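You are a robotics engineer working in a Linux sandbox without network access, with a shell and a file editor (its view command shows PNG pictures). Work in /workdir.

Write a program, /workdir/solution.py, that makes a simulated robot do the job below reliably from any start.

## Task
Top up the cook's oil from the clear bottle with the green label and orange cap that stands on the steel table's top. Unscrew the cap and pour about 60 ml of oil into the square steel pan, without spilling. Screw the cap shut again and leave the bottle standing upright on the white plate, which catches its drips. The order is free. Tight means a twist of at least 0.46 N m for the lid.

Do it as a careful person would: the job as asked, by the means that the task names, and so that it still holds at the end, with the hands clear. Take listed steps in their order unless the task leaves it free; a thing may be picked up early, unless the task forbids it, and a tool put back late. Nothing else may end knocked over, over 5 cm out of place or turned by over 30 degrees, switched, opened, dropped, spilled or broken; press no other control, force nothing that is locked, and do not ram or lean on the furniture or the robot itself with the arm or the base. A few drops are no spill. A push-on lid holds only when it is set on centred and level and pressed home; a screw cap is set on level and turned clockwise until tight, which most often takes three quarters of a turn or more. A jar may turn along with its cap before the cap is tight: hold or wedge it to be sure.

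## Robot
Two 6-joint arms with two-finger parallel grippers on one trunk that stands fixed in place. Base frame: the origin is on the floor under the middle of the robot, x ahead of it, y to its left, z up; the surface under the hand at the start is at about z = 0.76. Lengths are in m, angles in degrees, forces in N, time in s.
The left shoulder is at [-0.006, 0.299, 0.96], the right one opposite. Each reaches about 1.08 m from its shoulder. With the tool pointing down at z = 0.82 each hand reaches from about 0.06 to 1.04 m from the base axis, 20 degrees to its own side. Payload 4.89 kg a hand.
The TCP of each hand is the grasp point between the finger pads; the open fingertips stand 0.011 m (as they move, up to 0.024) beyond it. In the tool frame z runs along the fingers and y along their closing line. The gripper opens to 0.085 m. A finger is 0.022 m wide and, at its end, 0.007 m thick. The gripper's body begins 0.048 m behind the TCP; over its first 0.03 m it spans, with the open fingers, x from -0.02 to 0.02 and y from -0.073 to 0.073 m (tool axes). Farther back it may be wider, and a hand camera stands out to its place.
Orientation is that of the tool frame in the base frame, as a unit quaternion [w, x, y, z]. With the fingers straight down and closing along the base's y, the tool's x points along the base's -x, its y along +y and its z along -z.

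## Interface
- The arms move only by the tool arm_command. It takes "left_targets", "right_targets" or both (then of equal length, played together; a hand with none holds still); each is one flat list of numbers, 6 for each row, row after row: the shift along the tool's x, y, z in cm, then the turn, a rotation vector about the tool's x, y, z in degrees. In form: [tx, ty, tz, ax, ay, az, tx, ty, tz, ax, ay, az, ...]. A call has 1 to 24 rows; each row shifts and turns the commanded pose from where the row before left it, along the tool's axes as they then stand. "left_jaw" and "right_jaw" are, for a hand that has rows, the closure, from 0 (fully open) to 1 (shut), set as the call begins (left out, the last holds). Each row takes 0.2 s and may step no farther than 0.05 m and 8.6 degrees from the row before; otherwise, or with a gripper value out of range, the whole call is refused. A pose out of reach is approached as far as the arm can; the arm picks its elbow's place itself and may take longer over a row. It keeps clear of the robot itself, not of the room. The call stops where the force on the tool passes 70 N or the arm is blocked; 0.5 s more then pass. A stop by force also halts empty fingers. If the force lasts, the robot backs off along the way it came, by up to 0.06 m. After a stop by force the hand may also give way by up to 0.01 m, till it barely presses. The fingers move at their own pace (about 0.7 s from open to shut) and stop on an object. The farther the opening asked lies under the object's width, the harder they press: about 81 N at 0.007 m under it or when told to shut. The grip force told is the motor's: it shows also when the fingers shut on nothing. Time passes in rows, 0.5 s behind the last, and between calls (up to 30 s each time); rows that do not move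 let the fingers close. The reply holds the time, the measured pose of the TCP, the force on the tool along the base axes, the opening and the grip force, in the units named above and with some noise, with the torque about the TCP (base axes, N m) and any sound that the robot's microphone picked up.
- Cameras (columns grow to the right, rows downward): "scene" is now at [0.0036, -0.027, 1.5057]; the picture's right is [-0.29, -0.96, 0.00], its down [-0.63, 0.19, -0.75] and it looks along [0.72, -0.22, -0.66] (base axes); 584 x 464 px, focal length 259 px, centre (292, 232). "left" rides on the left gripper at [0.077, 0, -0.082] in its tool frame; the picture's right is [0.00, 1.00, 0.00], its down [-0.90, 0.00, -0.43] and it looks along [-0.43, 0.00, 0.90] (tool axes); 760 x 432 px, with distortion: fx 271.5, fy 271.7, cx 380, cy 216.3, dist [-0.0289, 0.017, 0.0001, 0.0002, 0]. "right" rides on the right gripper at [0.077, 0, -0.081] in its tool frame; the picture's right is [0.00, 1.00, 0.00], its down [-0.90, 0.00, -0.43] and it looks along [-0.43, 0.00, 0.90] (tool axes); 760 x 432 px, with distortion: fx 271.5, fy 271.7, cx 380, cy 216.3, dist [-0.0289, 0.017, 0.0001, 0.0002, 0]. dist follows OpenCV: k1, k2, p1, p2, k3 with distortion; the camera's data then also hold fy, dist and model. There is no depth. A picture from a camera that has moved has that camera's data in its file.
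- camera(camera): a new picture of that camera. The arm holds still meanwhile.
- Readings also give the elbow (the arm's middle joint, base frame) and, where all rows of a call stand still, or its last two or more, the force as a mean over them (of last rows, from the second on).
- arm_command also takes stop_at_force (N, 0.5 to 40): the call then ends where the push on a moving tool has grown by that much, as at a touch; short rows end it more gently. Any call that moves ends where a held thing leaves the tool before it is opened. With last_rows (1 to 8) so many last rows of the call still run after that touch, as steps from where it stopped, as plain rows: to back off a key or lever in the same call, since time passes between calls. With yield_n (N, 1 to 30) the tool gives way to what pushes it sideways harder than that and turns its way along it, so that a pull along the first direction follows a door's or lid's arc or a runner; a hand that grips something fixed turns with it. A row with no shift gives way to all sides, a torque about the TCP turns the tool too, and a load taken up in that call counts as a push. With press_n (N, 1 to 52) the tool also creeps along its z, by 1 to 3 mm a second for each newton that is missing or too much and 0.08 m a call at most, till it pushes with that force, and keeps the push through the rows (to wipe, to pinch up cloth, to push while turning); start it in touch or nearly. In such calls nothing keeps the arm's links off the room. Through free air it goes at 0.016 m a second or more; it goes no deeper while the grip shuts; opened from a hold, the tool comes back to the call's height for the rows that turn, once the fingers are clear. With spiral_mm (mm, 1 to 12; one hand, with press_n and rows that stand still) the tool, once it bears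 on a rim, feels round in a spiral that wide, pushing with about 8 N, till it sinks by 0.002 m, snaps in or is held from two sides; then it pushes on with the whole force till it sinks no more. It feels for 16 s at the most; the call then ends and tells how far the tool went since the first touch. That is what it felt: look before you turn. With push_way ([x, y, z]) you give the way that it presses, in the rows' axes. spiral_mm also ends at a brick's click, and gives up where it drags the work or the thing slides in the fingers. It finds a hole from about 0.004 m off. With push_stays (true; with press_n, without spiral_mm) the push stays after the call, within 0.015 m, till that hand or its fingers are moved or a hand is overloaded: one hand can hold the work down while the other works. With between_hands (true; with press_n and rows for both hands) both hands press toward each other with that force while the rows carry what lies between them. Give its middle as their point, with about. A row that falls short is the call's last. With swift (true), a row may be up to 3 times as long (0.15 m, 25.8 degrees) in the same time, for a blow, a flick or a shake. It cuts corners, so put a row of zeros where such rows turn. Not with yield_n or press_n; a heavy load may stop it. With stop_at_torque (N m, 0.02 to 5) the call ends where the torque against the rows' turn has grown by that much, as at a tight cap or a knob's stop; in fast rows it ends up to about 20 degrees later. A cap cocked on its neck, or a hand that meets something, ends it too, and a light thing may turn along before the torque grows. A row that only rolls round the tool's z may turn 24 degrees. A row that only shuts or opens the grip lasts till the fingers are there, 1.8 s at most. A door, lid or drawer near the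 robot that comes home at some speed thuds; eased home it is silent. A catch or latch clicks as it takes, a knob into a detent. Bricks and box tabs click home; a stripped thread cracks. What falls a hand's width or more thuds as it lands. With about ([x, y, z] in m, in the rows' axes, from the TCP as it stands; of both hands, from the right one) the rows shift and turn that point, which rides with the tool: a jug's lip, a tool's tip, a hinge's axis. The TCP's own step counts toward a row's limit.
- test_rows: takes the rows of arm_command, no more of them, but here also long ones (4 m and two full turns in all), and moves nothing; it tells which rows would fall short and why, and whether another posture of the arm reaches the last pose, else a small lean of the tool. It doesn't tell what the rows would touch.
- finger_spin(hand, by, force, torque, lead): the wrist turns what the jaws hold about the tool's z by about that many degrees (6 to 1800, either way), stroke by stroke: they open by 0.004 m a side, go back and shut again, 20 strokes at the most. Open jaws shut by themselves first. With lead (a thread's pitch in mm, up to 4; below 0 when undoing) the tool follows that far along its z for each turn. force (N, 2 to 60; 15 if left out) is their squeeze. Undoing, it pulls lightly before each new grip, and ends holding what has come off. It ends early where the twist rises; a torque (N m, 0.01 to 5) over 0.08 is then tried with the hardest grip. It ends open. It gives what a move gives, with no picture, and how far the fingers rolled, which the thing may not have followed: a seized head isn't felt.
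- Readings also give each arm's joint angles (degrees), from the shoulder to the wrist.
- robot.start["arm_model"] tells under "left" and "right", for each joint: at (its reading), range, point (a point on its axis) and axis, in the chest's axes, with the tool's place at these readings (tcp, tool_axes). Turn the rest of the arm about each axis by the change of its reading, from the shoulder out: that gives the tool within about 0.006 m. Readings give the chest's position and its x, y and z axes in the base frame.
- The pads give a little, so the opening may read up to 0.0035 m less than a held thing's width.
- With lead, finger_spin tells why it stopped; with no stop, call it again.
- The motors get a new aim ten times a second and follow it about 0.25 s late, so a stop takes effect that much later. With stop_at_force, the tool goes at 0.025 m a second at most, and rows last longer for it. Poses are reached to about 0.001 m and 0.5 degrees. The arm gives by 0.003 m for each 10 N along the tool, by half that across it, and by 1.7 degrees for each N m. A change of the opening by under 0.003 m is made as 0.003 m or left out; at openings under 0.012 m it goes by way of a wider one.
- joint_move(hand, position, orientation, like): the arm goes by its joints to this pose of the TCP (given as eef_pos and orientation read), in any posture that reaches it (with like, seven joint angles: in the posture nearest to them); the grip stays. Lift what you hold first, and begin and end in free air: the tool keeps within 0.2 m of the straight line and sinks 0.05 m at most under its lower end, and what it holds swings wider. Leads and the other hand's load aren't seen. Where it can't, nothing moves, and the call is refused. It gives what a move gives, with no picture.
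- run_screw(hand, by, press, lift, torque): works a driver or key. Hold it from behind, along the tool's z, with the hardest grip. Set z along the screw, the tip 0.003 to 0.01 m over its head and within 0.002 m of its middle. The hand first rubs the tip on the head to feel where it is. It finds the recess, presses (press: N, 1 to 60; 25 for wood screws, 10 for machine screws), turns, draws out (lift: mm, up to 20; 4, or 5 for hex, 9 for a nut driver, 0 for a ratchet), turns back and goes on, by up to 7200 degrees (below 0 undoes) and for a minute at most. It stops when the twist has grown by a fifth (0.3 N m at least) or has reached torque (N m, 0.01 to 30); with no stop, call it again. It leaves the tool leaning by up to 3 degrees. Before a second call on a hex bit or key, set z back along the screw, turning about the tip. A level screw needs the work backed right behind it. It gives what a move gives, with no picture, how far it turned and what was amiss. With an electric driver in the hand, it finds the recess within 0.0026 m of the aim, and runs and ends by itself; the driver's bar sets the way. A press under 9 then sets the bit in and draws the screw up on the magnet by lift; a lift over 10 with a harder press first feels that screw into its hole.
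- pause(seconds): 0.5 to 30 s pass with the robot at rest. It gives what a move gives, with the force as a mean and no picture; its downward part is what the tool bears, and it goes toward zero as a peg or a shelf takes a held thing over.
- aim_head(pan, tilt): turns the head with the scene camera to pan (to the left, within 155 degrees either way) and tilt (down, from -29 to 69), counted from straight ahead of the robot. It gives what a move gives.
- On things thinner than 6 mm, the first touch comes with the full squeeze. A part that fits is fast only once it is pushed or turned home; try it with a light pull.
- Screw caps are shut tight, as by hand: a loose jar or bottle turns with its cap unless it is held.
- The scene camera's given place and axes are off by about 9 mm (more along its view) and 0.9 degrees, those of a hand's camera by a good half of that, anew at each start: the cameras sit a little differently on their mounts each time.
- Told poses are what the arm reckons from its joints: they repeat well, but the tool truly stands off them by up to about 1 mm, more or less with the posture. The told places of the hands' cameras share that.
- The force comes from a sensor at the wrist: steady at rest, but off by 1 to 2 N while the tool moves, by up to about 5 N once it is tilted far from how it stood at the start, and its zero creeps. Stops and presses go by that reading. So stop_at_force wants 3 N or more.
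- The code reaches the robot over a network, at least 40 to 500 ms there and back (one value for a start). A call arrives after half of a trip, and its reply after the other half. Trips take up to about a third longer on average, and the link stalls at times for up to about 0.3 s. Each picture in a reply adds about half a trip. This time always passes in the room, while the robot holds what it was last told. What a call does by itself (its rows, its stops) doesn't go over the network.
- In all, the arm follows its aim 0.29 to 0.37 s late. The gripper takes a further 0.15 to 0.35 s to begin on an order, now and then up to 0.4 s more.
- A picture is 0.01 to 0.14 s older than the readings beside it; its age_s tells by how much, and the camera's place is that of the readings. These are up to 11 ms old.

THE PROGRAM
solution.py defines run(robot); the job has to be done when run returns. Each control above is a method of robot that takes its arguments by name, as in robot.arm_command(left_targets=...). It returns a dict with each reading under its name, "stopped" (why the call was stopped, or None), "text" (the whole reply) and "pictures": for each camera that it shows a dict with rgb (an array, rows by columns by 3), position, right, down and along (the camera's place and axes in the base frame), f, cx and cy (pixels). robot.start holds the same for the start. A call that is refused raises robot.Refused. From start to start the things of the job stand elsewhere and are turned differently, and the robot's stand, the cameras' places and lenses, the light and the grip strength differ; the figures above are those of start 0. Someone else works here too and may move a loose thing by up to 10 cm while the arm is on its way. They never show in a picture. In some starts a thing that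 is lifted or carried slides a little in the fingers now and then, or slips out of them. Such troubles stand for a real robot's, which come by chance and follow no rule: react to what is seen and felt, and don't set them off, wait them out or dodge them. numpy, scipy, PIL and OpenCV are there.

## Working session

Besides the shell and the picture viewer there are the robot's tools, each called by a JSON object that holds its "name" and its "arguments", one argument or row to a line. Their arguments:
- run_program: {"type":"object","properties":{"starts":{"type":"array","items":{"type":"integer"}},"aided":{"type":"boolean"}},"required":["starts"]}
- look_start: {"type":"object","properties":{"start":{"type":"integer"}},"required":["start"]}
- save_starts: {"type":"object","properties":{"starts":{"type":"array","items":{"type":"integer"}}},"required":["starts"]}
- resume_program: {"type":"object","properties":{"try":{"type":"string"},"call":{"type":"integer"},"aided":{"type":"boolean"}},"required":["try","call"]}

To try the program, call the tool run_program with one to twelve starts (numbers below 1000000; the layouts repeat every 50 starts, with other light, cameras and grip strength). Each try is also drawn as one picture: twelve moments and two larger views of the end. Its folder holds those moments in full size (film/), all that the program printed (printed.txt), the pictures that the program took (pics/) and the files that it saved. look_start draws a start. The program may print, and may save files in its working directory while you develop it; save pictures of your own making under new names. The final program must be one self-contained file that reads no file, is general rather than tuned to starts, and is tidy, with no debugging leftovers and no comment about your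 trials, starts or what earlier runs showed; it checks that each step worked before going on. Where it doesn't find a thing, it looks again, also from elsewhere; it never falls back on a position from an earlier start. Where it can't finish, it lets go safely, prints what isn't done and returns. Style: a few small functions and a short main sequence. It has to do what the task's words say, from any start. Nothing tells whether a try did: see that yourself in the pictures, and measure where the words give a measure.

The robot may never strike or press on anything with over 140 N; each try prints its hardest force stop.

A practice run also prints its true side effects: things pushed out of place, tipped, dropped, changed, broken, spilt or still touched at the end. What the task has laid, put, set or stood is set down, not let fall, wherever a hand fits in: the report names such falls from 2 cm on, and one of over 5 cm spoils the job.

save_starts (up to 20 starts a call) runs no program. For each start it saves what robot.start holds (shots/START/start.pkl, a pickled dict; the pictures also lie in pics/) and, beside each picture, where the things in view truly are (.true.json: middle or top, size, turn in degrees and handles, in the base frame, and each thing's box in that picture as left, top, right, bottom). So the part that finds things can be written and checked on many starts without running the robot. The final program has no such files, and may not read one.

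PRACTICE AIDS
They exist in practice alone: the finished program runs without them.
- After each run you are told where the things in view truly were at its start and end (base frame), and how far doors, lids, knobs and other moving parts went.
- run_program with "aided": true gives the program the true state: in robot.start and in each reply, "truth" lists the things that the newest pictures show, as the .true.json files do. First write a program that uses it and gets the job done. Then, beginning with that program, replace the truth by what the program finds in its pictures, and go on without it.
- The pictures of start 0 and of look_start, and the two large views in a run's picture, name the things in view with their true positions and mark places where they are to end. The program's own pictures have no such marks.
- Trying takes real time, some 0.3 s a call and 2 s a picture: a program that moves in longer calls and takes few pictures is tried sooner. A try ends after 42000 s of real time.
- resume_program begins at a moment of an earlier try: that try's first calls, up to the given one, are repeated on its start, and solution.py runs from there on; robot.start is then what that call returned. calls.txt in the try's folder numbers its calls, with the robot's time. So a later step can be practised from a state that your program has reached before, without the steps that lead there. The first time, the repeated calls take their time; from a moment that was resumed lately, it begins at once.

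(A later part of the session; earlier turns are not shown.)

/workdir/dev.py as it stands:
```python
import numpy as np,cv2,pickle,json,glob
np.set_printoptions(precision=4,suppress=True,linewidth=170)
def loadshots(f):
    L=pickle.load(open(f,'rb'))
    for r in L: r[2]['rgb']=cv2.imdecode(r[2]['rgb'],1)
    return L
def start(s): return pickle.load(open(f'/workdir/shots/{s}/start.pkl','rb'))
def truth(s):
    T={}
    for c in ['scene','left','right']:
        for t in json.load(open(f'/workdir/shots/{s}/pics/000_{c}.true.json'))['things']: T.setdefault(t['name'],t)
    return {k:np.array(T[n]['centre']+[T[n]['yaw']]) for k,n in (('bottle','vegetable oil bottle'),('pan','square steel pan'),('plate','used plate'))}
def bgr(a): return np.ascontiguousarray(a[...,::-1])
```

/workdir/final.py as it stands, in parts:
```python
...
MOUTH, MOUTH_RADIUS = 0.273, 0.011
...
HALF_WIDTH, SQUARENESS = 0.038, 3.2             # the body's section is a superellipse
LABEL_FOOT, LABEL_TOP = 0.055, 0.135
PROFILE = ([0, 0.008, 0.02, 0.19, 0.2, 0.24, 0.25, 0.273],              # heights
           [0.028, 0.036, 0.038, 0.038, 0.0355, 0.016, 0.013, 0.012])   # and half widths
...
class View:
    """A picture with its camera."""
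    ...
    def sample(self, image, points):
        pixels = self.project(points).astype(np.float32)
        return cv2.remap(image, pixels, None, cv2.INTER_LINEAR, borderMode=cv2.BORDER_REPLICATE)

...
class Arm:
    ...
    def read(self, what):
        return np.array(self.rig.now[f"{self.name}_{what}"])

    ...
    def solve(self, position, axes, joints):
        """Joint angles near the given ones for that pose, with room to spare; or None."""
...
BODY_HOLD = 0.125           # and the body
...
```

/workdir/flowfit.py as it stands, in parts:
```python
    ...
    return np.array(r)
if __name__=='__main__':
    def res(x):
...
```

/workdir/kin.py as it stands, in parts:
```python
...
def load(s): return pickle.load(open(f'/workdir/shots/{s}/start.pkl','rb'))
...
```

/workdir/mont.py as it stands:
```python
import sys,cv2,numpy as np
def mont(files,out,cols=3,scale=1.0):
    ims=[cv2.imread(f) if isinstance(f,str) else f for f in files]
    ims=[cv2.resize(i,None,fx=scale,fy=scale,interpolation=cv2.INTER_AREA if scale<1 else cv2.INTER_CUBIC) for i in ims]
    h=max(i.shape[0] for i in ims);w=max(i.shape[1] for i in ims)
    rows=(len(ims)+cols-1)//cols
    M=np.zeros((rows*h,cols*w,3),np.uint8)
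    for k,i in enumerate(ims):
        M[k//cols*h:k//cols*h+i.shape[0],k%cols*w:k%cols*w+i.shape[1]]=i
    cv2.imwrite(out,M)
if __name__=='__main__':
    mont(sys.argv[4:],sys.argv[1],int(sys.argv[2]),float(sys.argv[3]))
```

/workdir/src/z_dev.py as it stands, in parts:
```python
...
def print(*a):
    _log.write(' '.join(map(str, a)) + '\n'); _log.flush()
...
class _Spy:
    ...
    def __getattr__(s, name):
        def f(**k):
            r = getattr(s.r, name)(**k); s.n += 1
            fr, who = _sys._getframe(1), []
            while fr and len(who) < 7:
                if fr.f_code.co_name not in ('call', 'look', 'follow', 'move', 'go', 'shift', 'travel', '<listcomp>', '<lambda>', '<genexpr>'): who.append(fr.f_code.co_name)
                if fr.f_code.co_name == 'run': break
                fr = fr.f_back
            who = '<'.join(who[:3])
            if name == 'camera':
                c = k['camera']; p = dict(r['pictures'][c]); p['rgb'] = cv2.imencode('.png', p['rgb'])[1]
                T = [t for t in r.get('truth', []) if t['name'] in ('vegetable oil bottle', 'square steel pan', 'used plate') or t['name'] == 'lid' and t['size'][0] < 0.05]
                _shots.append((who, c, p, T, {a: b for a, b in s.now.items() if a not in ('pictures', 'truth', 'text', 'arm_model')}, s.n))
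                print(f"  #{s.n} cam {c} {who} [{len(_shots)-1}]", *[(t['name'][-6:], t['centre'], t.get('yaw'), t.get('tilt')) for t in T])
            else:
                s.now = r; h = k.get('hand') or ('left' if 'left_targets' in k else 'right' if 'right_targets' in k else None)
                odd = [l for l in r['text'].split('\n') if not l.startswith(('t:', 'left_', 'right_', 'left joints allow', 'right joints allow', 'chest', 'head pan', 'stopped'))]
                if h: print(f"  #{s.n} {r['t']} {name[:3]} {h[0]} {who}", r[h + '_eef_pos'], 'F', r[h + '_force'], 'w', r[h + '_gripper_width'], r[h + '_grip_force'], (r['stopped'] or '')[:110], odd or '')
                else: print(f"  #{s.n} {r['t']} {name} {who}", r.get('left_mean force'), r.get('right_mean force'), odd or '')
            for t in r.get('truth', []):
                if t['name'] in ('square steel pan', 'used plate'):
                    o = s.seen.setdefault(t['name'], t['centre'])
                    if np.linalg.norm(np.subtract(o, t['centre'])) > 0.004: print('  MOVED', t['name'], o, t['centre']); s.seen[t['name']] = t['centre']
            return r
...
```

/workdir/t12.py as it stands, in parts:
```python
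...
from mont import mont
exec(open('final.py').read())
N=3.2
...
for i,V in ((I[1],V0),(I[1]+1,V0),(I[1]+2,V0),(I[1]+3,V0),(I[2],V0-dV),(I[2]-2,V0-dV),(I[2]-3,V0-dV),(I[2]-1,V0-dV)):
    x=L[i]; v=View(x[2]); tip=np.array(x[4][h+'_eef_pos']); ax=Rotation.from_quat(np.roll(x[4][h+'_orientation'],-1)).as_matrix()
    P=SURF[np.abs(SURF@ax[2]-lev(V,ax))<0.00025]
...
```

```bash
cd /workdir; cat > g2.py <<'E'
from dev import *
exec(open('final.py').read())
def pose(now,h): return np.array(now[h+'_eef_pos']),Rotation.from_quat(np.roll(now[h+'_orientation'],-1)).as_matrix()
def profile(view,tip,axes,off=(0,0,0.003)):
    S,Y=np.meshgrid(np.arange(0.138,0.215,0.001),np.arange(-0.024,0.024,0.0001),indexing='ij')
    W=np.interp(S,*PROFILE); Z=W*(1-np.minimum(np.abs(Y/W),1)**3.2)**(1/3.2)
    wall=np.stack([S-BODY_HOLD,Y,-Z],-1)@axes.T
    r,g,b=cv2.split(view.sample(view.rgb.astype(np.float32),tip+wall+axes@off))
    a=np.clip((r-b)/(r+b+10),0,1); z=wall[...,2]
    if z[0,0]>z[0,-1]: a=a[:,::-1]; z=z[:,::-1]
    k=np.r_[np.ones(8),-np.ones(8)][None].astype(np.float32)/8
    st=cv2.filter2D(a.astype(np.float32),-1,k); j=st.argmax(1); i=np.arange(len(j))
    return z[i,j],st[i,j]
if __name__=='__main__':
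    img=np.full((900,1500,3),255,np.uint8)
    for c,(s,h) in enumerate(((5,'left'),(10,'right'),(3,'right'))):
        L=[x for x in loadshots(f'data/r11/{s}.pkl') if x[0].startswith('gauge')]
        rows=[]
        for x in L:
            tip,ax=pose(x[4],h); t=np.degrees(np.arccos(ax[2,0]))
            if t>72: rows.append((t,*profile(View(x[2]),tip,ax)))
        top=np.median(rows[0][1])+0.002
        for n,(t,z,st) in enumerate(rows):
            col=tuple(int(v) for v in cv2.applyColorMap(np.uint8([[n*37%255]]),cv2.COLORMAP_JET)[0,0]*0.8)
            if n%2: continue
            P=np.column_stack([c*500+40+np.arange(len(z))*5.5,(top-z)*50000]).astype(int)
            for p,q in zip(P[:-1],P[1:]):
                if abs(p[1]-q[1])<30: cv2.line(img,tuple(map(int,p)),tuple(map(int,q)),col)
            cv2.putText(img,f'{t:.1f}',(c*500+(n%4)*230+2,int((top-np.median(z))*50000)),0,0.4,col)
    cv2.imwrite('v/m.png',img)
E
python3 g2.py
```

```text
(no output)
```

View /workdir/v/m.png

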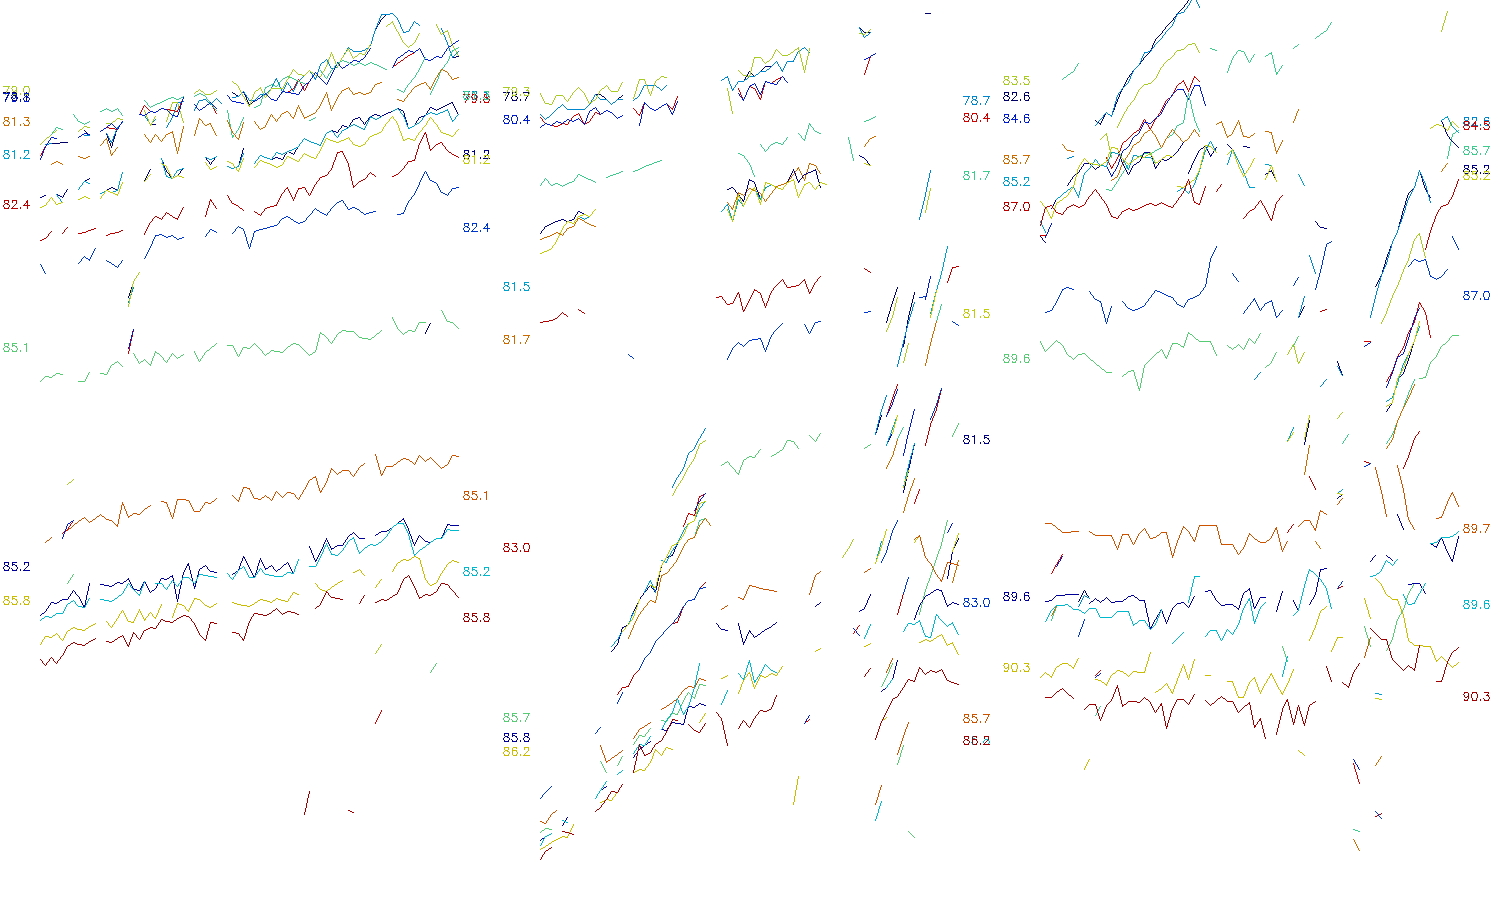

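```bash
cd /workdir; cat > g3.py <<'E'
from dev import *
from mont import mont
exec(open('final.py').read())
def pose(now,h): return np.array(now[h+'_eef_pos']),Rotation.from_quat(np.roll(now[h+'_orientation'],-1)).as_matrix()
def near_wall(height, across):
    half = np.interp(height, *PROFILE)
    depth = half * np.maximum(1 - np.abs(across / half) ** SQUARENESS, 0) ** (1 / SQUARENESS)
    return np.dstack([height - BODY_HOLD, across, -depth])
def label_ray(view, tip, axes, dbg=None):
    height, across = np.meshgrid(LABEL_TOP + np.arange(-0.022, 0.018, 0.0002), np.arange(-0.015, 0.015, 0.0005), indexing="ij")
    wall = tip + near_wall(height, across) @ axes.T
    im=view.sample(view.rgb.astype(np.float32), wall)
    red, green, _ = cv2.split(im)
    greenness = cv2.GaussianBlur((green - red) / (green + red + 20), (0, 0), 3).mean(axis=1)
    j=np.gradient(greenness).argmin()
    if dbg is not None:
        o=bgr(np.clip(im*2,0,255).astype(np.uint8)); o[j,::4]=(0,0,255); dbg.append(o[::-1])
    return (wall[j,30]-view.position)@axes, (view.position-tip)@axes, np.gradient(greenness).min()
def oil_level(view, tip, axes):
    height, across = np.meshgrid(np.arange(0.142, 0.205, 0.001), np.arange(-0.026, 0.026, 0.0001), indexing="ij")
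    wall = near_wall(height, across) @ axes.T
    red, _, blue = cv2.split(view.sample(view.rgb.astype(np.float32), tip + wall))
    amber = np.clip((red - blue) / (red + blue + 10), 0, 1)
    levels = np.arange(-0.02, 0.03, 0.00005); best=(0,0,0)
    for slope in np.linspace(-0.03,0.03,9):
        count, total = (np.convolve(np.histogram(wall[..., 2]+slope*(height-0.173), levels, weights=w)[0], np.ones(20), "same") for w in (None, amber))
        mean = total / np.maximum(count, 1)
        step = np.where(np.minimum(np.roll(count, 10), np.roll(count, -10)) > 400, np.roll(mean, 10) - np.roll(mean, -10), 0)
        best=max(best,(step.max(),levels[step.argmax()],slope))
    return best
height, y, z = np.meshgrid(np.arange(0.001, MOUTH, 0.002), *2 * [np.arange(-0.039, 0.04, 0.002)], indexing="ij")
inside = np.abs(y) ** 3.2 + np.abs(z) ** 3.2 < np.interp(height, *PROFILE) ** 3.2
PT=np.column_stack([height[inside] - BODY_HOLD, y[inside], z[inside]])
def vol(level,axes): return np.clip((level-PT@axes[2]) / 0.002 + 0.5, 0, 1).sum() * 0.008
def calib(L,h,D=None):
    H=[x for x in L if x[0].startswith('hold_bottle')]; hand=[x for x in L if x[0].startswith('pour') and x[1]==h][0]
    tip,ax=pose(hand[4],h); out=[]
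    rays=[label_ray(View(x[2]),tip,ax,D) for x in (H[-2],H[-1],hand)]
    for a,b in ((0,2),(1,2),(0,1)):
        (r1,c1,_),(r2,c2,_)=rays[a],rays[b]
        t=np.linalg.solve(np.array([r1[[0,2]],-r2[[0,2]]]).T,(c2-c1)[[0,2]]); out.append((c1+t[0]*r1)-[LABEL_TOP-BODY_HOLD,0,-HALF_WIDTH])
    return np.array(out)*[1,0,1],[r[2] for r in rays]
if __name__=='__main__':
    D=[]
    for f,v in (('r11/5',204),('r11/10',255),('r11/3',285),('r10/0',66),('r10/1',68),('r10/3',73),('r10/5',56),('r10/8',83)):
        L=loadshots(f'data/{f}.pkl'); h='left' if f[4:] in ('5','8') else 'right'
        off,q=calib(L,h,D); print(f,v,np.round(off[:,[0,2]]*1000,1).tolist(),np.round(q,3))
        G=[(View(x[2]),*pose(x[4],h)) for x in L if x[0].startswith('gauge')]; G=[g for g in G if g[2][2,0]<0.29]
        if len(G)>20: G=G[:9:3]+G[-2:]
        for o in (0*off[0],off[0]):
            R=[oil_level(v_,t+a@o,a) for v_,t,a in G]; print('   ',*[f'{vol(r[1],g[2]):.0f}' for r,g in zip(R,G)],'min step %.2f'%min(r[0] for r in R))
        print('   ',*[f'{np.degrees(np.arccos(g[2][2,0])):.0f} ' for g in G])
    mont(D,'v/m.png',24,1)
E
python3 g3.py
```

```text
r11/5 204 [[1.4, 1.8], [0.1, 2.7], [2.6, -1.8]] [-0.019 -0.025 -0.016]
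    822 821 818 631 619 min step 0.26
    816 816 814 628 615 min step 0.28
    78  79  80  86  86 
r11/10 255 [[-1.7, 5.2], [-3.0, 6.1], [-0.5, 1.8]] [-0.024 -0.028 -0.044]
    773 774 763 538 534 min step 0.16
    772 773 764 525 523 min step 0.15
    79  79  80  86  86 
r11/3 285 [[-0.1, -5.6], [-0.1, -5.6], [-0.0, -5.7]] [-0.02  -0.025 -0.019]
    613 615 607 336 337 min step 0.12
    630 628 619 364 364 min step 0.13
    83  84  85  90  90 
r10/0 66 [[3.0, 0.5], [2.2, 1.1], [3.8, -1.8]] [-0.031 -0.036 -0.039]
    865 858 856 864 860 845 817 815 801 802 min step 0.12
    857 850 849 857 853 839 811 808 795 794 min step 0.12
    74  77  78  79  80  81  81  81  81  78 
r10/1 68 [[-8.5, -0.7], [-9.5, -0.2], [-7.5, -3.1]] [-0.033 -0.029 -0.012]
    852 866 866 858 866 865 866 852 845 835 824 813 806 min step 0.18
    878 890 890 881 888 888 888 872 865 855 843 832 831 min step 0.20
    74  78  78  79  80  80  81  82  82  82  82  82  77 
r10/3 73 [[-0.5, -4.5], [-2.4, -3.4], [1.2, -9.2]] [-0.02  -0.016 -0.007]
    678 628 624 617 615 609 607 585 580 552 620 573 min step 0.04
    703 644 633 626 623 618 615 594 589 562 652 591 min step 0.04
    74  81  83  84  85  85  85  86  86  86  75  83 
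r10/5 56 [[1.3, 2.6], [0.7, 3.0], [1.9, 0.9]] [-0.02  -0.025 -0.018]
    821 806 813 818 811 812 789 786 782 752 765 min step 0.23
    812 801 808 815 808 811 789 786 781 753 757 min step 0.24
    74  78  79  80  81  81  82  82  82  84  78 
r10/8 83 [[-4.0, 4.7], [-4.2, 4.8], [-3.8, 4.3]] [-0.026 -0.02  -0.019]
    885 879 884 883 883 877 877 862 852 850 836 833 816 824 min step 0.19
    894 891 895 895 897 892 893 879 867 865 851 848 830 828 min step 0.17
    74  77  77  78  79  79  80  81  81  81  82  82  82  76 
```

View /workdir/v/m.png

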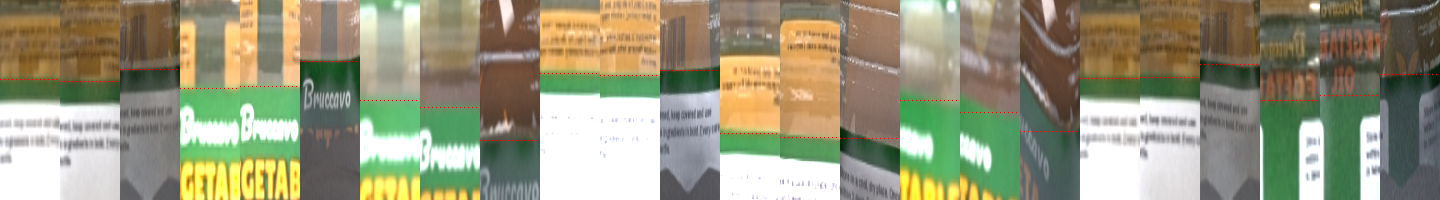

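```bash
cd /workdir; cat > g4.py <<'E'
from g3 import *
import os
if not os.path.exists('data/lv.pkl'):
    out=[]
    for f,v in (('r11/5',204),('r11/10',255),('r11/3',285),('r10/0',66),('r10/1',68),('r10/3',73),('r10/5',56),('r10/8',83)):
        L=loadshots(f'data/{f}.pkl'); h='left' if f[4:] in ('5','8') else 'right'
        off,q=calib(L,h); o=off[0]*[0,0,1]
        G=[(View(x[2]),*pose(x[4],h)) for x in L if x[0].startswith('gauge')]
        out.append((f,v,np.array([(np.degrees(np.arccos(a[2,0])),*oil_level(v_,t+a@o,a)) for v_,t,a in G])))
    pickle.dump(out,open('data/lv.pkl','wb'))
out=pickle.load(open('data/lv.pkl','rb'))
pre={'r11/5':(1,2,3,4,8,12),'r11/10':(1,2,3,4,8,12),'r11/3':(4,8),'r10/0':(1,2,3,4,5,6,7),'r10/1':(1,2,3,4,5,6,7,8,9),'r10/3':(4,5,6),'r10/5':(1,2,3,4,5,6,7,8),'r10/8':(1,2,3,4,5,6,7,8,9)}
post={'r11/5':(-2,-1),'r11/10':(-2,-1),'r11/3':(-2,),'r10/0':(-1,-2,-3),'r10/1':(-1,-2,-3),'r10/3':(-1,),'r10/5':(-1,-2,-3),'r10/8':(-1,-2,-3)}
height, y, z = np.meshgrid(np.arange(0.001, MOUTH, 0.002), *2 * [np.arange(-0.043, 0.044, 0.002)], indexing="ij")
for name,ins in (('real',np.abs(y)**3.2+np.abs(z)**3.2<np.interp(height,*PROFILE)**3.2),('box',(np.maximum(abs(y),abs(z))<0.036)&(height<0.24)),('cyl',(np.hypot(y,z)<0.0405)&(height<0.25)),('lin',None)):
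    print(name)
    for f,v,R in out:
        if ins is None: V=17.6*1000*R[:,2]
        else:
            V=np.array([np.clip((l-(height[ins]-BODY_HOLD)*np.cos(np.radians(t))-y[ins]*np.sin(np.radians(t)))/0.002+0.5,0,1).sum()*0.008 for t,_,l,_ in R])
        ref=np.mean([V[i] for i in pre[f] if R[i,0]>73])
        print('  ',f,v,'pre',*[f'{R[i,0]:.0f}:{V[i]-ref:.0f}' for i in pre[f]],' post',*[f'{R[i,0]:.0f}:{ref-V[i]-v:.0f}' for i in post[f]])
E
python3 g4.py
```

```text
real
   r11/5 204 pre 58:17 66:20 66:19 78:-0 79:0 80:-0  post 86:-0 66:-44
   r11/10 255 pre 58:53 66:50 66:45 79:2 79:4 80:-6  post 86:-12 66:-307
   r11/3 285 pre 83:0 84:-0  post 90:-21
   r10/0 66 pre 58:32 66:37 74:4 77:-2 78:-5 79:4 80:-1  post 78:-7 61:-39 69:-38
   r10/1 68 pre 58:-6 66:7 74:-10 78:4 78:3 79:-6 80:2 80:2 81:4  post 77:-12 62:-8 70:-19
   r10/3 73 pre 81:10 83:-2 84:-8  post 83:-29
   r10/5 56 pre 58:25 66:28 74:4 78:-9 79:-1 80:6 81:-2 81:1  post 78:-4 62:-30 70:-30
   r10/8 83 pre 58:-1 66:8 74:-1 77:-3 77:1 78:2 79:2 79:-0 80:-0  post 76:-17 60:-17 68:-29
box
   r11/5 204 pre 58:-17 66:4 66:3 78:1 79:1 80:-1  post 86:4 66:-5
   r11/10 255 pre 58:21 66:33 66:28 79:2 79:4 80:-7  post 86:-14 66:-291
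   r11/3 285 pre 83:-0 84:0  post 90:-29
   r10/0 66 pre 58:7 66:28 74:2 77:-2 78:-4 79:4 80:-1  post 78:-6 61:-9 69:-27
   r10/1 68 pre 58:-38 66:-5 74:-12 78:6 78:5 79:-5 80:2 80:2 81:2  post 77:-11 62:25 70:-6
   r10/3 73 pre 81:7 83:-1 84:-6  post 83:-29
   r10/5 56 pre 58:-7 66:15 74:3 78:-7 79:1 80:7 81:-3 81:-2  post 78:-3 62:2 70:-18
   r10/8 83 pre 58:-29 66:-3 74:-1 77:-3 77:1 78:2 79:3 79:-1 80:-2  post 76:-14 60:18 68:-14
cyl
   r11/5 204 pre 58:-45 66:-23 66:-23 78:-3 79:1 80:2  post 86:3 66:21
   r11/10 255 pre 58:-6 66:6 66:1 79:-1 79:4 80:-3  post 86:-2 66:-264
   r11/3 285 pre 83:-1 84:1  post 90:-4
   r10/0 66 pre 58:-20 66:7 74:-7 77:-3 78:-3 79:9 80:4  post 78:-1 61:17 69:-6
   r10/1 68 pre 58:-67 66:-31 74:-25 78:3 78:4 79:-4 80:7 80:7 81:9  post 77:-4 62:53 70:18
   r10/3 73 pre 81:4 83:0 84:-5  post 83:-24
   r10/5 56 pre 58:-35 66:-11 74:-12 78:-12 79:1 80:10 81:4 81:8  post 78:4 62:29 70:6
   r10/8 83 pre 58:-57 66:-26 74:-11 77:-6 77:-2 78:3 79:5 79:4 80:6  post 76:-5 60:45 68:10
lin
   r11/5 204 pre 58:142 66:83 66:81 78:0 79:0 80:-1  post 86:-6 66:-5
   r11/10 255 pre 58:162 66:101 66:93 79:1 79:4 80:-5  post 86:-23 66:-359
   r11/3 285 pre 83:-1 84:1  post 90:-36
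   r10/0 66 pre 58:210 66:137 74:20 77:-3 78:-9 79:-1 80:-7  post 78:4 61:-125 69:-66
   r10/1 68 pre 58:135 66:84 74:4 78:6 78:3 79:-9 80:-2 80:-2 81:-1  post 77:-4 62:-67 70:-38
   r10/3 73 pre 81:4 83:0 84:-4  post 83:-29
   r10/5 56 pre 58:150 66:90 74:10 78:-11 79:-2 80:5 81:-3 81:-0  post 78:3 62:-79 70:-38
   r10/8 83 pre 58:158 66:99 74:19 77:-1 77:5 78:-1 79:-3 79:-9 80:-10  post 76:-4 60:-90 68:-58
```

```bash
cd /workdir; ls; cat build.sh; wc -l src/*; cat src/a_head.py src/b_see.py
```

```text
__pycache__
build.sh
crop.py
data
dev.py
e1.py
e2.py
e3.py
e4.py
e5.py
e6.py
final.py
flowfit.py
g1.py
g2.py
g3.py
g4.py
kin.py
lib0.py
mont.py
old
pics
runs
shots
solution.py
src
start0
t1.py
t10.py
t11.py
t12.py
t13.py
t2.py
t3.py
t4.py
t5.py
t6.py
t7.py
t8.py
t9.py
tab.py
v
x_flow.py
x_table.py
#!/bin/bash
cd /workdir; cat src/[a-f]_*.py > final.py
if [ "$1" = final ]; then cp final.py solution.py; else cat final.py src/z_dev.py $2 > solution.py; fi
python3 -m py_compile solution.py
   27 src/a_head.py
  232 src/b_see.py
  137 src/c_arm.py
  236 src/d_job.py
  104 src/e_pour.py
   28 src/f_main.py
   43 src/z_dev.py
  807 total
"""Top up the pan with oil from the bottle, cap it again and stand it on the plate."""
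import cv2
import numpy as np
from scipy.optimize import least_squares
from scipy.spatial.transform import Rotation

UP = np.array([0.0, 0.0, 1.0])
TABLE = 0.76

# Sizes of the things, in m; the bottle's heights count from its foot.
MOUTH, MOUTH_RADIUS = 0.273, 0.011
CAP_MIDDLE, CAP_RADIUS, CAP_HEIGHT = 0.263, 0.018, 0.026
RING_HEIGHT, RING_RADIUS = 0.2535, 0.0165       # the orange ring that stays on the neck
HALF_WIDTH, SQUARENESS = 0.038, 3.2             # the body's section is a superellipse
LABEL_FOOT, LABEL_TOP = 0.055, 0.135
PROFILE = ([0, 0.008, 0.02, 0.19, 0.2, 0.24, 0.25, 0.273],              # heights
           [0.028, 0.036, 0.038, 0.038, 0.0355, 0.016, 0.013, 0.012])   # and half widths
PAN_OPENING, PAN_RIM, PAN_RADIUS = (0.146, 0.130), 0.10, 0.11
PLATE_RADIUS, PLATE_RIM, PLATE_FLOOR = 0.084, 0.019, 0.009

# The map of the table, seen from above.
CELL = 0.004
MAP_X, MAP_Y = np.meshgrid(np.arange(0.08, 1.28, CELL), np.arange(-0.72, 0.72, CELL), indexing="ij")


class Trouble(Exception):
    """A step has failed for good."""


# ---------------------------------------------------------------- seeing

class View:
    """A picture with its camera."""

    def __init__(self, picture):
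        self.rgb = np.ascontiguousarray(picture["rgb"])
        self.position = np.array(picture["position"], float)
        self.axes = np.array([picture["right"], picture["down"], picture["along"]], float)
        self.focal = np.array([picture["f"], picture.get("fy", picture["f"])])
        self.centre = np.array([picture["cx"], picture["cy"]]) - 0.5
        self.radial = np.array(picture.get("dist", (0, 0)))[:2]
        self.on_hand = "dist" in picture

    def stretch(self, flat):
        r2 = np.minimum(np.sum(flat ** 2, axis=-1, keepdims=True), 4.0)
        return 1 + self.radial[0] * r2 + self.radial[1] * r2 ** 2

    def project(self, points):
        local = (points - self.position) @ self.axes.T
        flat = local[..., :2] / np.maximum(local[..., 2:], 1e-4)
        return self.centre + self.focal * flat * self.stretch(flat)

    def rays(self, pixels):
        bent = flat = (np.asarray(pixels, float) - self.centre) / self.focal
        for _ in range(4):
            flat = bent / self.stretch(flat)
        rays = np.concatenate([flat, np.ones_like(flat[..., :1])], axis=-1) @ self.axes
        return rays / np.linalg.norm(rays, axis=-1, keepdims=True)

    def sample(self, image, points):
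        pixels = self.project(points).astype(np.float32)
        return cv2.remap(image, pixels, None, cv2.INTER_LINEAR, borderMode=cv2.BORDER_REPLICATE)

    def from_above(self, height):
        """The picture laid onto the map at that height over the table, and where it reaches."""
        points = np.dstack([MAP_X, MAP_Y, np.full_like(MAP_X, TABLE + height)])
        pixels = self.project(points)
        seen = np.all((pixels > 1) & (pixels < np.array(self.rgb.shape[1::-1]) - 2), axis=-1)
        if self.on_hand:    # its own fingers hide the lower middle
            across, down = np.moveaxis(pixels - self.centre, -1, 0)
            seen &= down < 32 + 0.45 * np.maximum(np.abs(across) - 150, 0)
        return self.sample(self.rgb.astype(np.float32), points), seen


def cap_middle(view, blob):
    """Where a cap that fills that blob would be, by its size and its known height; or None."""
    rays = view.rays(np.argwhere(blob)[:, ::-1])
    angles = (rays @ view.axes[2]) ** 3 / view.focal.prod()
    ray = angles @ rays / np.linalg.norm(angles @ rays)
    area = np.pi * CAP_RADIUS ** 2 * abs(ray[2]) + 2 * CAP_RADIUS * CAP_HEIGHT * np.hypot(*ray[:2])
    by_size = np.sqrt(area / angles.sum())
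    size_error = by_size * (0.025 + 0.5 / np.sqrt(len(rays)))
    miss = TABLE + CAP_MIDDLE - view.position[2] - by_size * ray[2]
    spread = (size_error * ray[2]) ** 2 + (0.004 + 0.008 * by_size) ** 2
    if miss ** 2 > 9 * spread:
        return None
    return view.position + ray * (by_size + miss * ray[2] * size_error ** 2 / spread)


def find_caps(view):
    """Places of the orange blobs that have the cap's outline, the likeliest first."""
    hue, saturation, value = cv2.split(cv2.cvtColor(cv2.GaussianBlur(view.rgb, (0, 0), 0.7), cv2.COLOR_RGB2HSV))
    orange = (hue >= 9) & (hue <= 22) & (saturation > 150) & (value > 95)
    glare = (hue >= 7) & (hue <= 22) & (saturation > 55) & (value > 190)
    circle = CAP_RADIUS * rounded_box((2, 2), 1, 0, 24)[0]
    rims = np.vstack([np.column_stack([circle, np.full(24, z)]) for z in (-CAP_HEIGHT / 2, CAP_HEIGHT / 2)])
    found = []
    for mask in (orange, orange | glare):
        count, labels, stats, _ = cv2.connectedComponentsWithStats(
            cv2.morphologyEx(mask.astype(np.uint8), cv2.MORPH_OPEN, np.ones((3, 3))))
        for blob in (labels == k for k in range(1, count) if 30 < stats[k, cv2.CC_STAT_AREA] < 15000):
            middle = cap_middle(view, blob) if orange[blob].mean() > 0.1 else None
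            if middle is not None:
                outline = cv2.convexHull(np.round(view.project(middle + rims) * 16).astype(np.int32))
                ideal = cv2.fillConvexPoly(np.zeros_like(hue), outline, 1, shift=4) > 0
                found.append(((ideal & blob).sum() / (ideal | blob).sum(), middle[:2]))
    return [place for overlap, place in sorted(found, key=lambda f: -f[0]) if overlap > 0.66]


def find_ring(view, near):
    """The place of the orange ring on the open neck, or None."""
    x, y = np.meshgrid(*2 * [np.arange(-160, 161) * 0.0003], indexing="ij")
    points = np.dstack([near[0] + x, near[1] + y, np.full_like(x, TABLE + RING_HEIGHT)])
    red, green, blue = cv2.split(view.sample(view.rgb.astype(np.float32), points))
    orange = np.clip(np.minimum(red - green, 2 * (green - blue)) / 50, 0, 1)
    off = np.hypot(x, y)[80:-80, 80:-80] - RING_RADIUS
    wanted = (np.abs(off) < 0.0015) / np.sum(np.abs(off) < 0.0015)
    unwanted = (np.abs(off - 0.004) < 0.0015) / np.sum(np.abs(off - 0.004) < 0.0015)
    score = cv2.matchTemplate(orange, (wanted - unwanted).astype(np.float32), cv2.TM_CCORR)
    best = np.unravel_index(score.argmax(), score.shape)
    print("ring", score.max())
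    return points[80 + best[0], 80 + best[1], :2] if score.max() > 0.2 else None


def has_label(view, top):
    """Whether the green label shows under that place."""
    hue, saturation, value = cv2.split(cv2.cvtColor(view.rgb, cv2.COLOR_RGB2HSV))
    green = ((hue > 40) & (hue < 95) & (saturation > 70) & (value > 25)).astype(np.float32)
    x, y, z = np.meshgrid(*2 * [np.linspace(-0.035, 0.035, 15)], TABLE + np.linspace(0.04, 0.11, 15))
    return view.sample(green, np.stack([x + top[0], y + top[1], z], axis=-1).reshape(15, -1, 3)).mean() > 0.03


def find_bottle(views):
    """The place at which most views show the cap over the label, or None."""
    caps = [(cap, view) for view in views for cap in find_caps(view)]
    groups = [{view: other for other, view in caps[::-1] if np.linalg.norm(other - cap) < 0.035}
              for cap, seen_in in caps if has_label(seen_in, cap)]
    best = max(groups, key=len, default={})
    return np.median(list(best.values()), axis=0) if len(best) >= 2 else None


def rounded_box(size, corner, turn, count=120):
    """Points and outward normals round a rectangle with round corners."""
    angles = np.linspace(0, 2 * np.pi, count, endpoint=False)
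    circle = np.column_stack([np.cos(angles), np.sin(angles)])
    core = np.array(size) / 2 - corner
    nearest = np.clip(circle * np.linalg.norm(np.array(size) / 2), -core, core)
    normals = circle * np.linalg.norm(np.array(size) / 2) - nearest
    normals /= np.linalg.norm(normals, axis=1, keepdims=True)
    spin = about_up(turn)[:2, :2].T
    return (nearest + corner * normals) @ spin, normals @ spin


def kernel(points, weights):
    """A filter that takes the weighted mean of the map at these offsets."""
    half = int(np.abs(points).max() / CELL) + 4
    image = np.zeros((2 * half + 1, 2 * half + 1), np.float32)
    np.add.at(image, tuple(np.round(points / CELL).astype(int).T + half), weights / len(points))
    return cv2.GaussianBlur(image, (0, 0), 0.8)


def mean_over(image, inner, outer):
    """The mean of the map over a ring round each cell."""
    reach = np.arange(-int(outer / CELL), int(outer / CELL) + 1) * CELL
    distance = np.hypot(reach, reach[:, None])
    ring = ((distance >= inner) & (distance <= outer)).astype(np.float32)
    return cv2.filter2D(image.astype(np.float32), -1, ring / ring.sum(), borderType=cv2.BORDER_CONSTANT)


def slopes(image, blur=0.6):
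    """Relative change of one channel per cell along x and y, as complex numbers."""
    level = cv2.GaussianBlur(np.log(image + 20), (0, 0), blur)
    return np.gradient(level, axis=0) + 1j * np.gradient(level, axis=1)


def match(field, points, wanted):
    """How well a field of directions agrees with the wanted ones round each cell, up to 1."""
    return sum(cv2.filter2D(part(field).astype(np.float32), -1, kernel(points, part(wanted)))
               for part in (np.real, np.imag))


def pan_score(view):
    """A bright square rim round a dark, olive inside."""
    image, seen = view.from_above(PAN_RIM)
    red, green, blue = cv2.split(cv2.GaussianBlur(image, (0, 0), 1) + 5)
    olive = (blue < 0.92 * green) & (red > 0.85 * green) & (red < 1.4 * green) & (green < 135)
    slope = slopes(image[..., 2])
    field = slope / np.hypot(np.abs(slope), 0.06)
    rims = [rounded_box(PAN_OPENING, 0.022, turn) for turn in range(0, 180, 6)]
    score = np.max([match(field, points, normals @ [1, 1j]) for points, normals in rims], axis=0)
    return score * np.minimum(mean_over(olive, 0, 0.055) / 0.5, 1), mean_over(seen, 0, 0.095) > 0.93


def plate_score(view):
    """A round edge, lighter or darker than the table, with a plain white rim inside it."""
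    image, seen = view.from_above(PLATE_RIM)
    white = (image.min(axis=2) > 0.75 * image.max(axis=2)) & (image.min(axis=2) > 110)
    slope = slopes(image.mean(axis=2))
    points, normals = rounded_box(2 * [2 * PLATE_RADIUS], PLATE_RADIUS, 0)
    score = match(slope ** 2 / (np.abs(slope) ** 2 + 0.015 ** 2), points, (normals @ [1, 1j]) ** 2)
    return score * mean_over(white, 0.045, 0.075) ** 2, mean_over(seen, 0, 0.09) > 0.93


def clearance_map(views, bottle):
    """For each cell, how far it is from anything but bare steel; the bottle doesn't count."""
    busy, count = np.zeros_like(MAP_X), np.zeros_like(MAP_X)
    for view in views:
        image, seen = view.from_above(0.0)
        red, green, blue = (slopes(channel, 1.2) for channel in cv2.split(image))
        smooth = cv2.GaussianBlur(image, (0, 0), 1.5)
        edge = (np.abs(green) > 0.035) | (np.abs(red - blue) > 0.02)
        coloured = (smooth.min(axis=2) < 0.68 * smooth.max(axis=2)) | (smooth.max(axis=2) < 55)
        busy += seen * cv2.dilate((edge | coloured).astype(np.uint8), np.ones((3, 3)))
        count += seen
    free = (busy < 0.6 * count) | (np.hypot(MAP_X - bottle[0], MAP_Y - bottle[1]) < 0.06)
    free = cv2.morphologyEx(free.astype(np.uint8), cv2.MORPH_CLOSE, np.ones((5, 5)))
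    return cv2.distanceTransform(free, cv2.DIST_L2, 5) * CELL


def find(scorer, views, near=None):
    """The place that the views together rate best, or None."""
    total, count = np.zeros_like(MAP_X), np.zeros_like(MAP_X)
    for score, seen in map(scorer, views):
        total += seen * (cv2.dilate(score, np.ones((5, 5))) if len(views) > 1 else score)
        count += seen
    score = total / np.maximum(count, min(len(views), 2))
    if near is not None:
        score[np.hypot(MAP_X - near[0], MAP_Y - near[1]) > 0.15] = 0
    best = np.unravel_index(cv2.GaussianBlur(score, (0, 0), 1.0).argmax(), score.shape)
    return np.array([MAP_X[best], MAP_Y[best]]) if score[best] > 0.3 else None


def about_up(degrees):
    return Rotation.from_euler("z", degrees, degrees=True).as_matrix()


def bottle_turn(view, place):
    """The turn of the bottle's flat sides about the vertical, from the label's lower edge; or None."""
    toward = (view.position[:2] - place) / np.linalg.norm(view.position[:2] - place)
    across, along = np.meshgrid(np.arange(-0.033, 0.0331, 0.001), np.arange(0.08, -0.02, -0.0002), indexing="ij")
    flat = place + along[..., None] * toward + across[..., None] * [-toward[1], toward[0]]
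    points = np.dstack([flat, np.full_like(along, TABLE + LABEL_FOOT)])
    red, green, blue = cv2.split(view.sample(view.rgb.astype(np.float32), points))
    greenness = cv2.blur((green - np.maximum(red, 0.75 * blue)) / (green + red + 20), (3, 1))
    hit = greenness > max(0.4 * np.median(greenness.max(axis=1)), 0.03)
    edge = flat[np.arange(len(flat)), hit.argmax(axis=1)][hit.any(axis=1)]
    if len(edge) < 35:
        return None
    hull = cv2.convexHull(1000 * np.vstack([edge, edge - 0.1 * toward]).astype(np.float32))
    edge = edge[[cv2.pointPolygonTest(hull, (1000 * point).tolist(), True) < 1.2 for point in edge]]

    def misses(guess):
        local = (edge - guess[:2]) @ about_up(guess[2])[:2, :2]
        return np.r_[np.linalg.norm(local, SQUARENESS, axis=1) - HALF_WIDTH, 0.15 * (guess[:2] - place)]

    fits = [least_squares(misses, [*place, turn], loss="cauchy", f_scale=0.001, x_scale=[0.001, 0.001, 2])
            for turn in range(0, 90, 15)]
    best = min(fits, key=lambda fit: fit.cost)
    return best.x[2] if len(edge) > 20 and np.median(np.abs(best.fun)) < 0.001 else None
```

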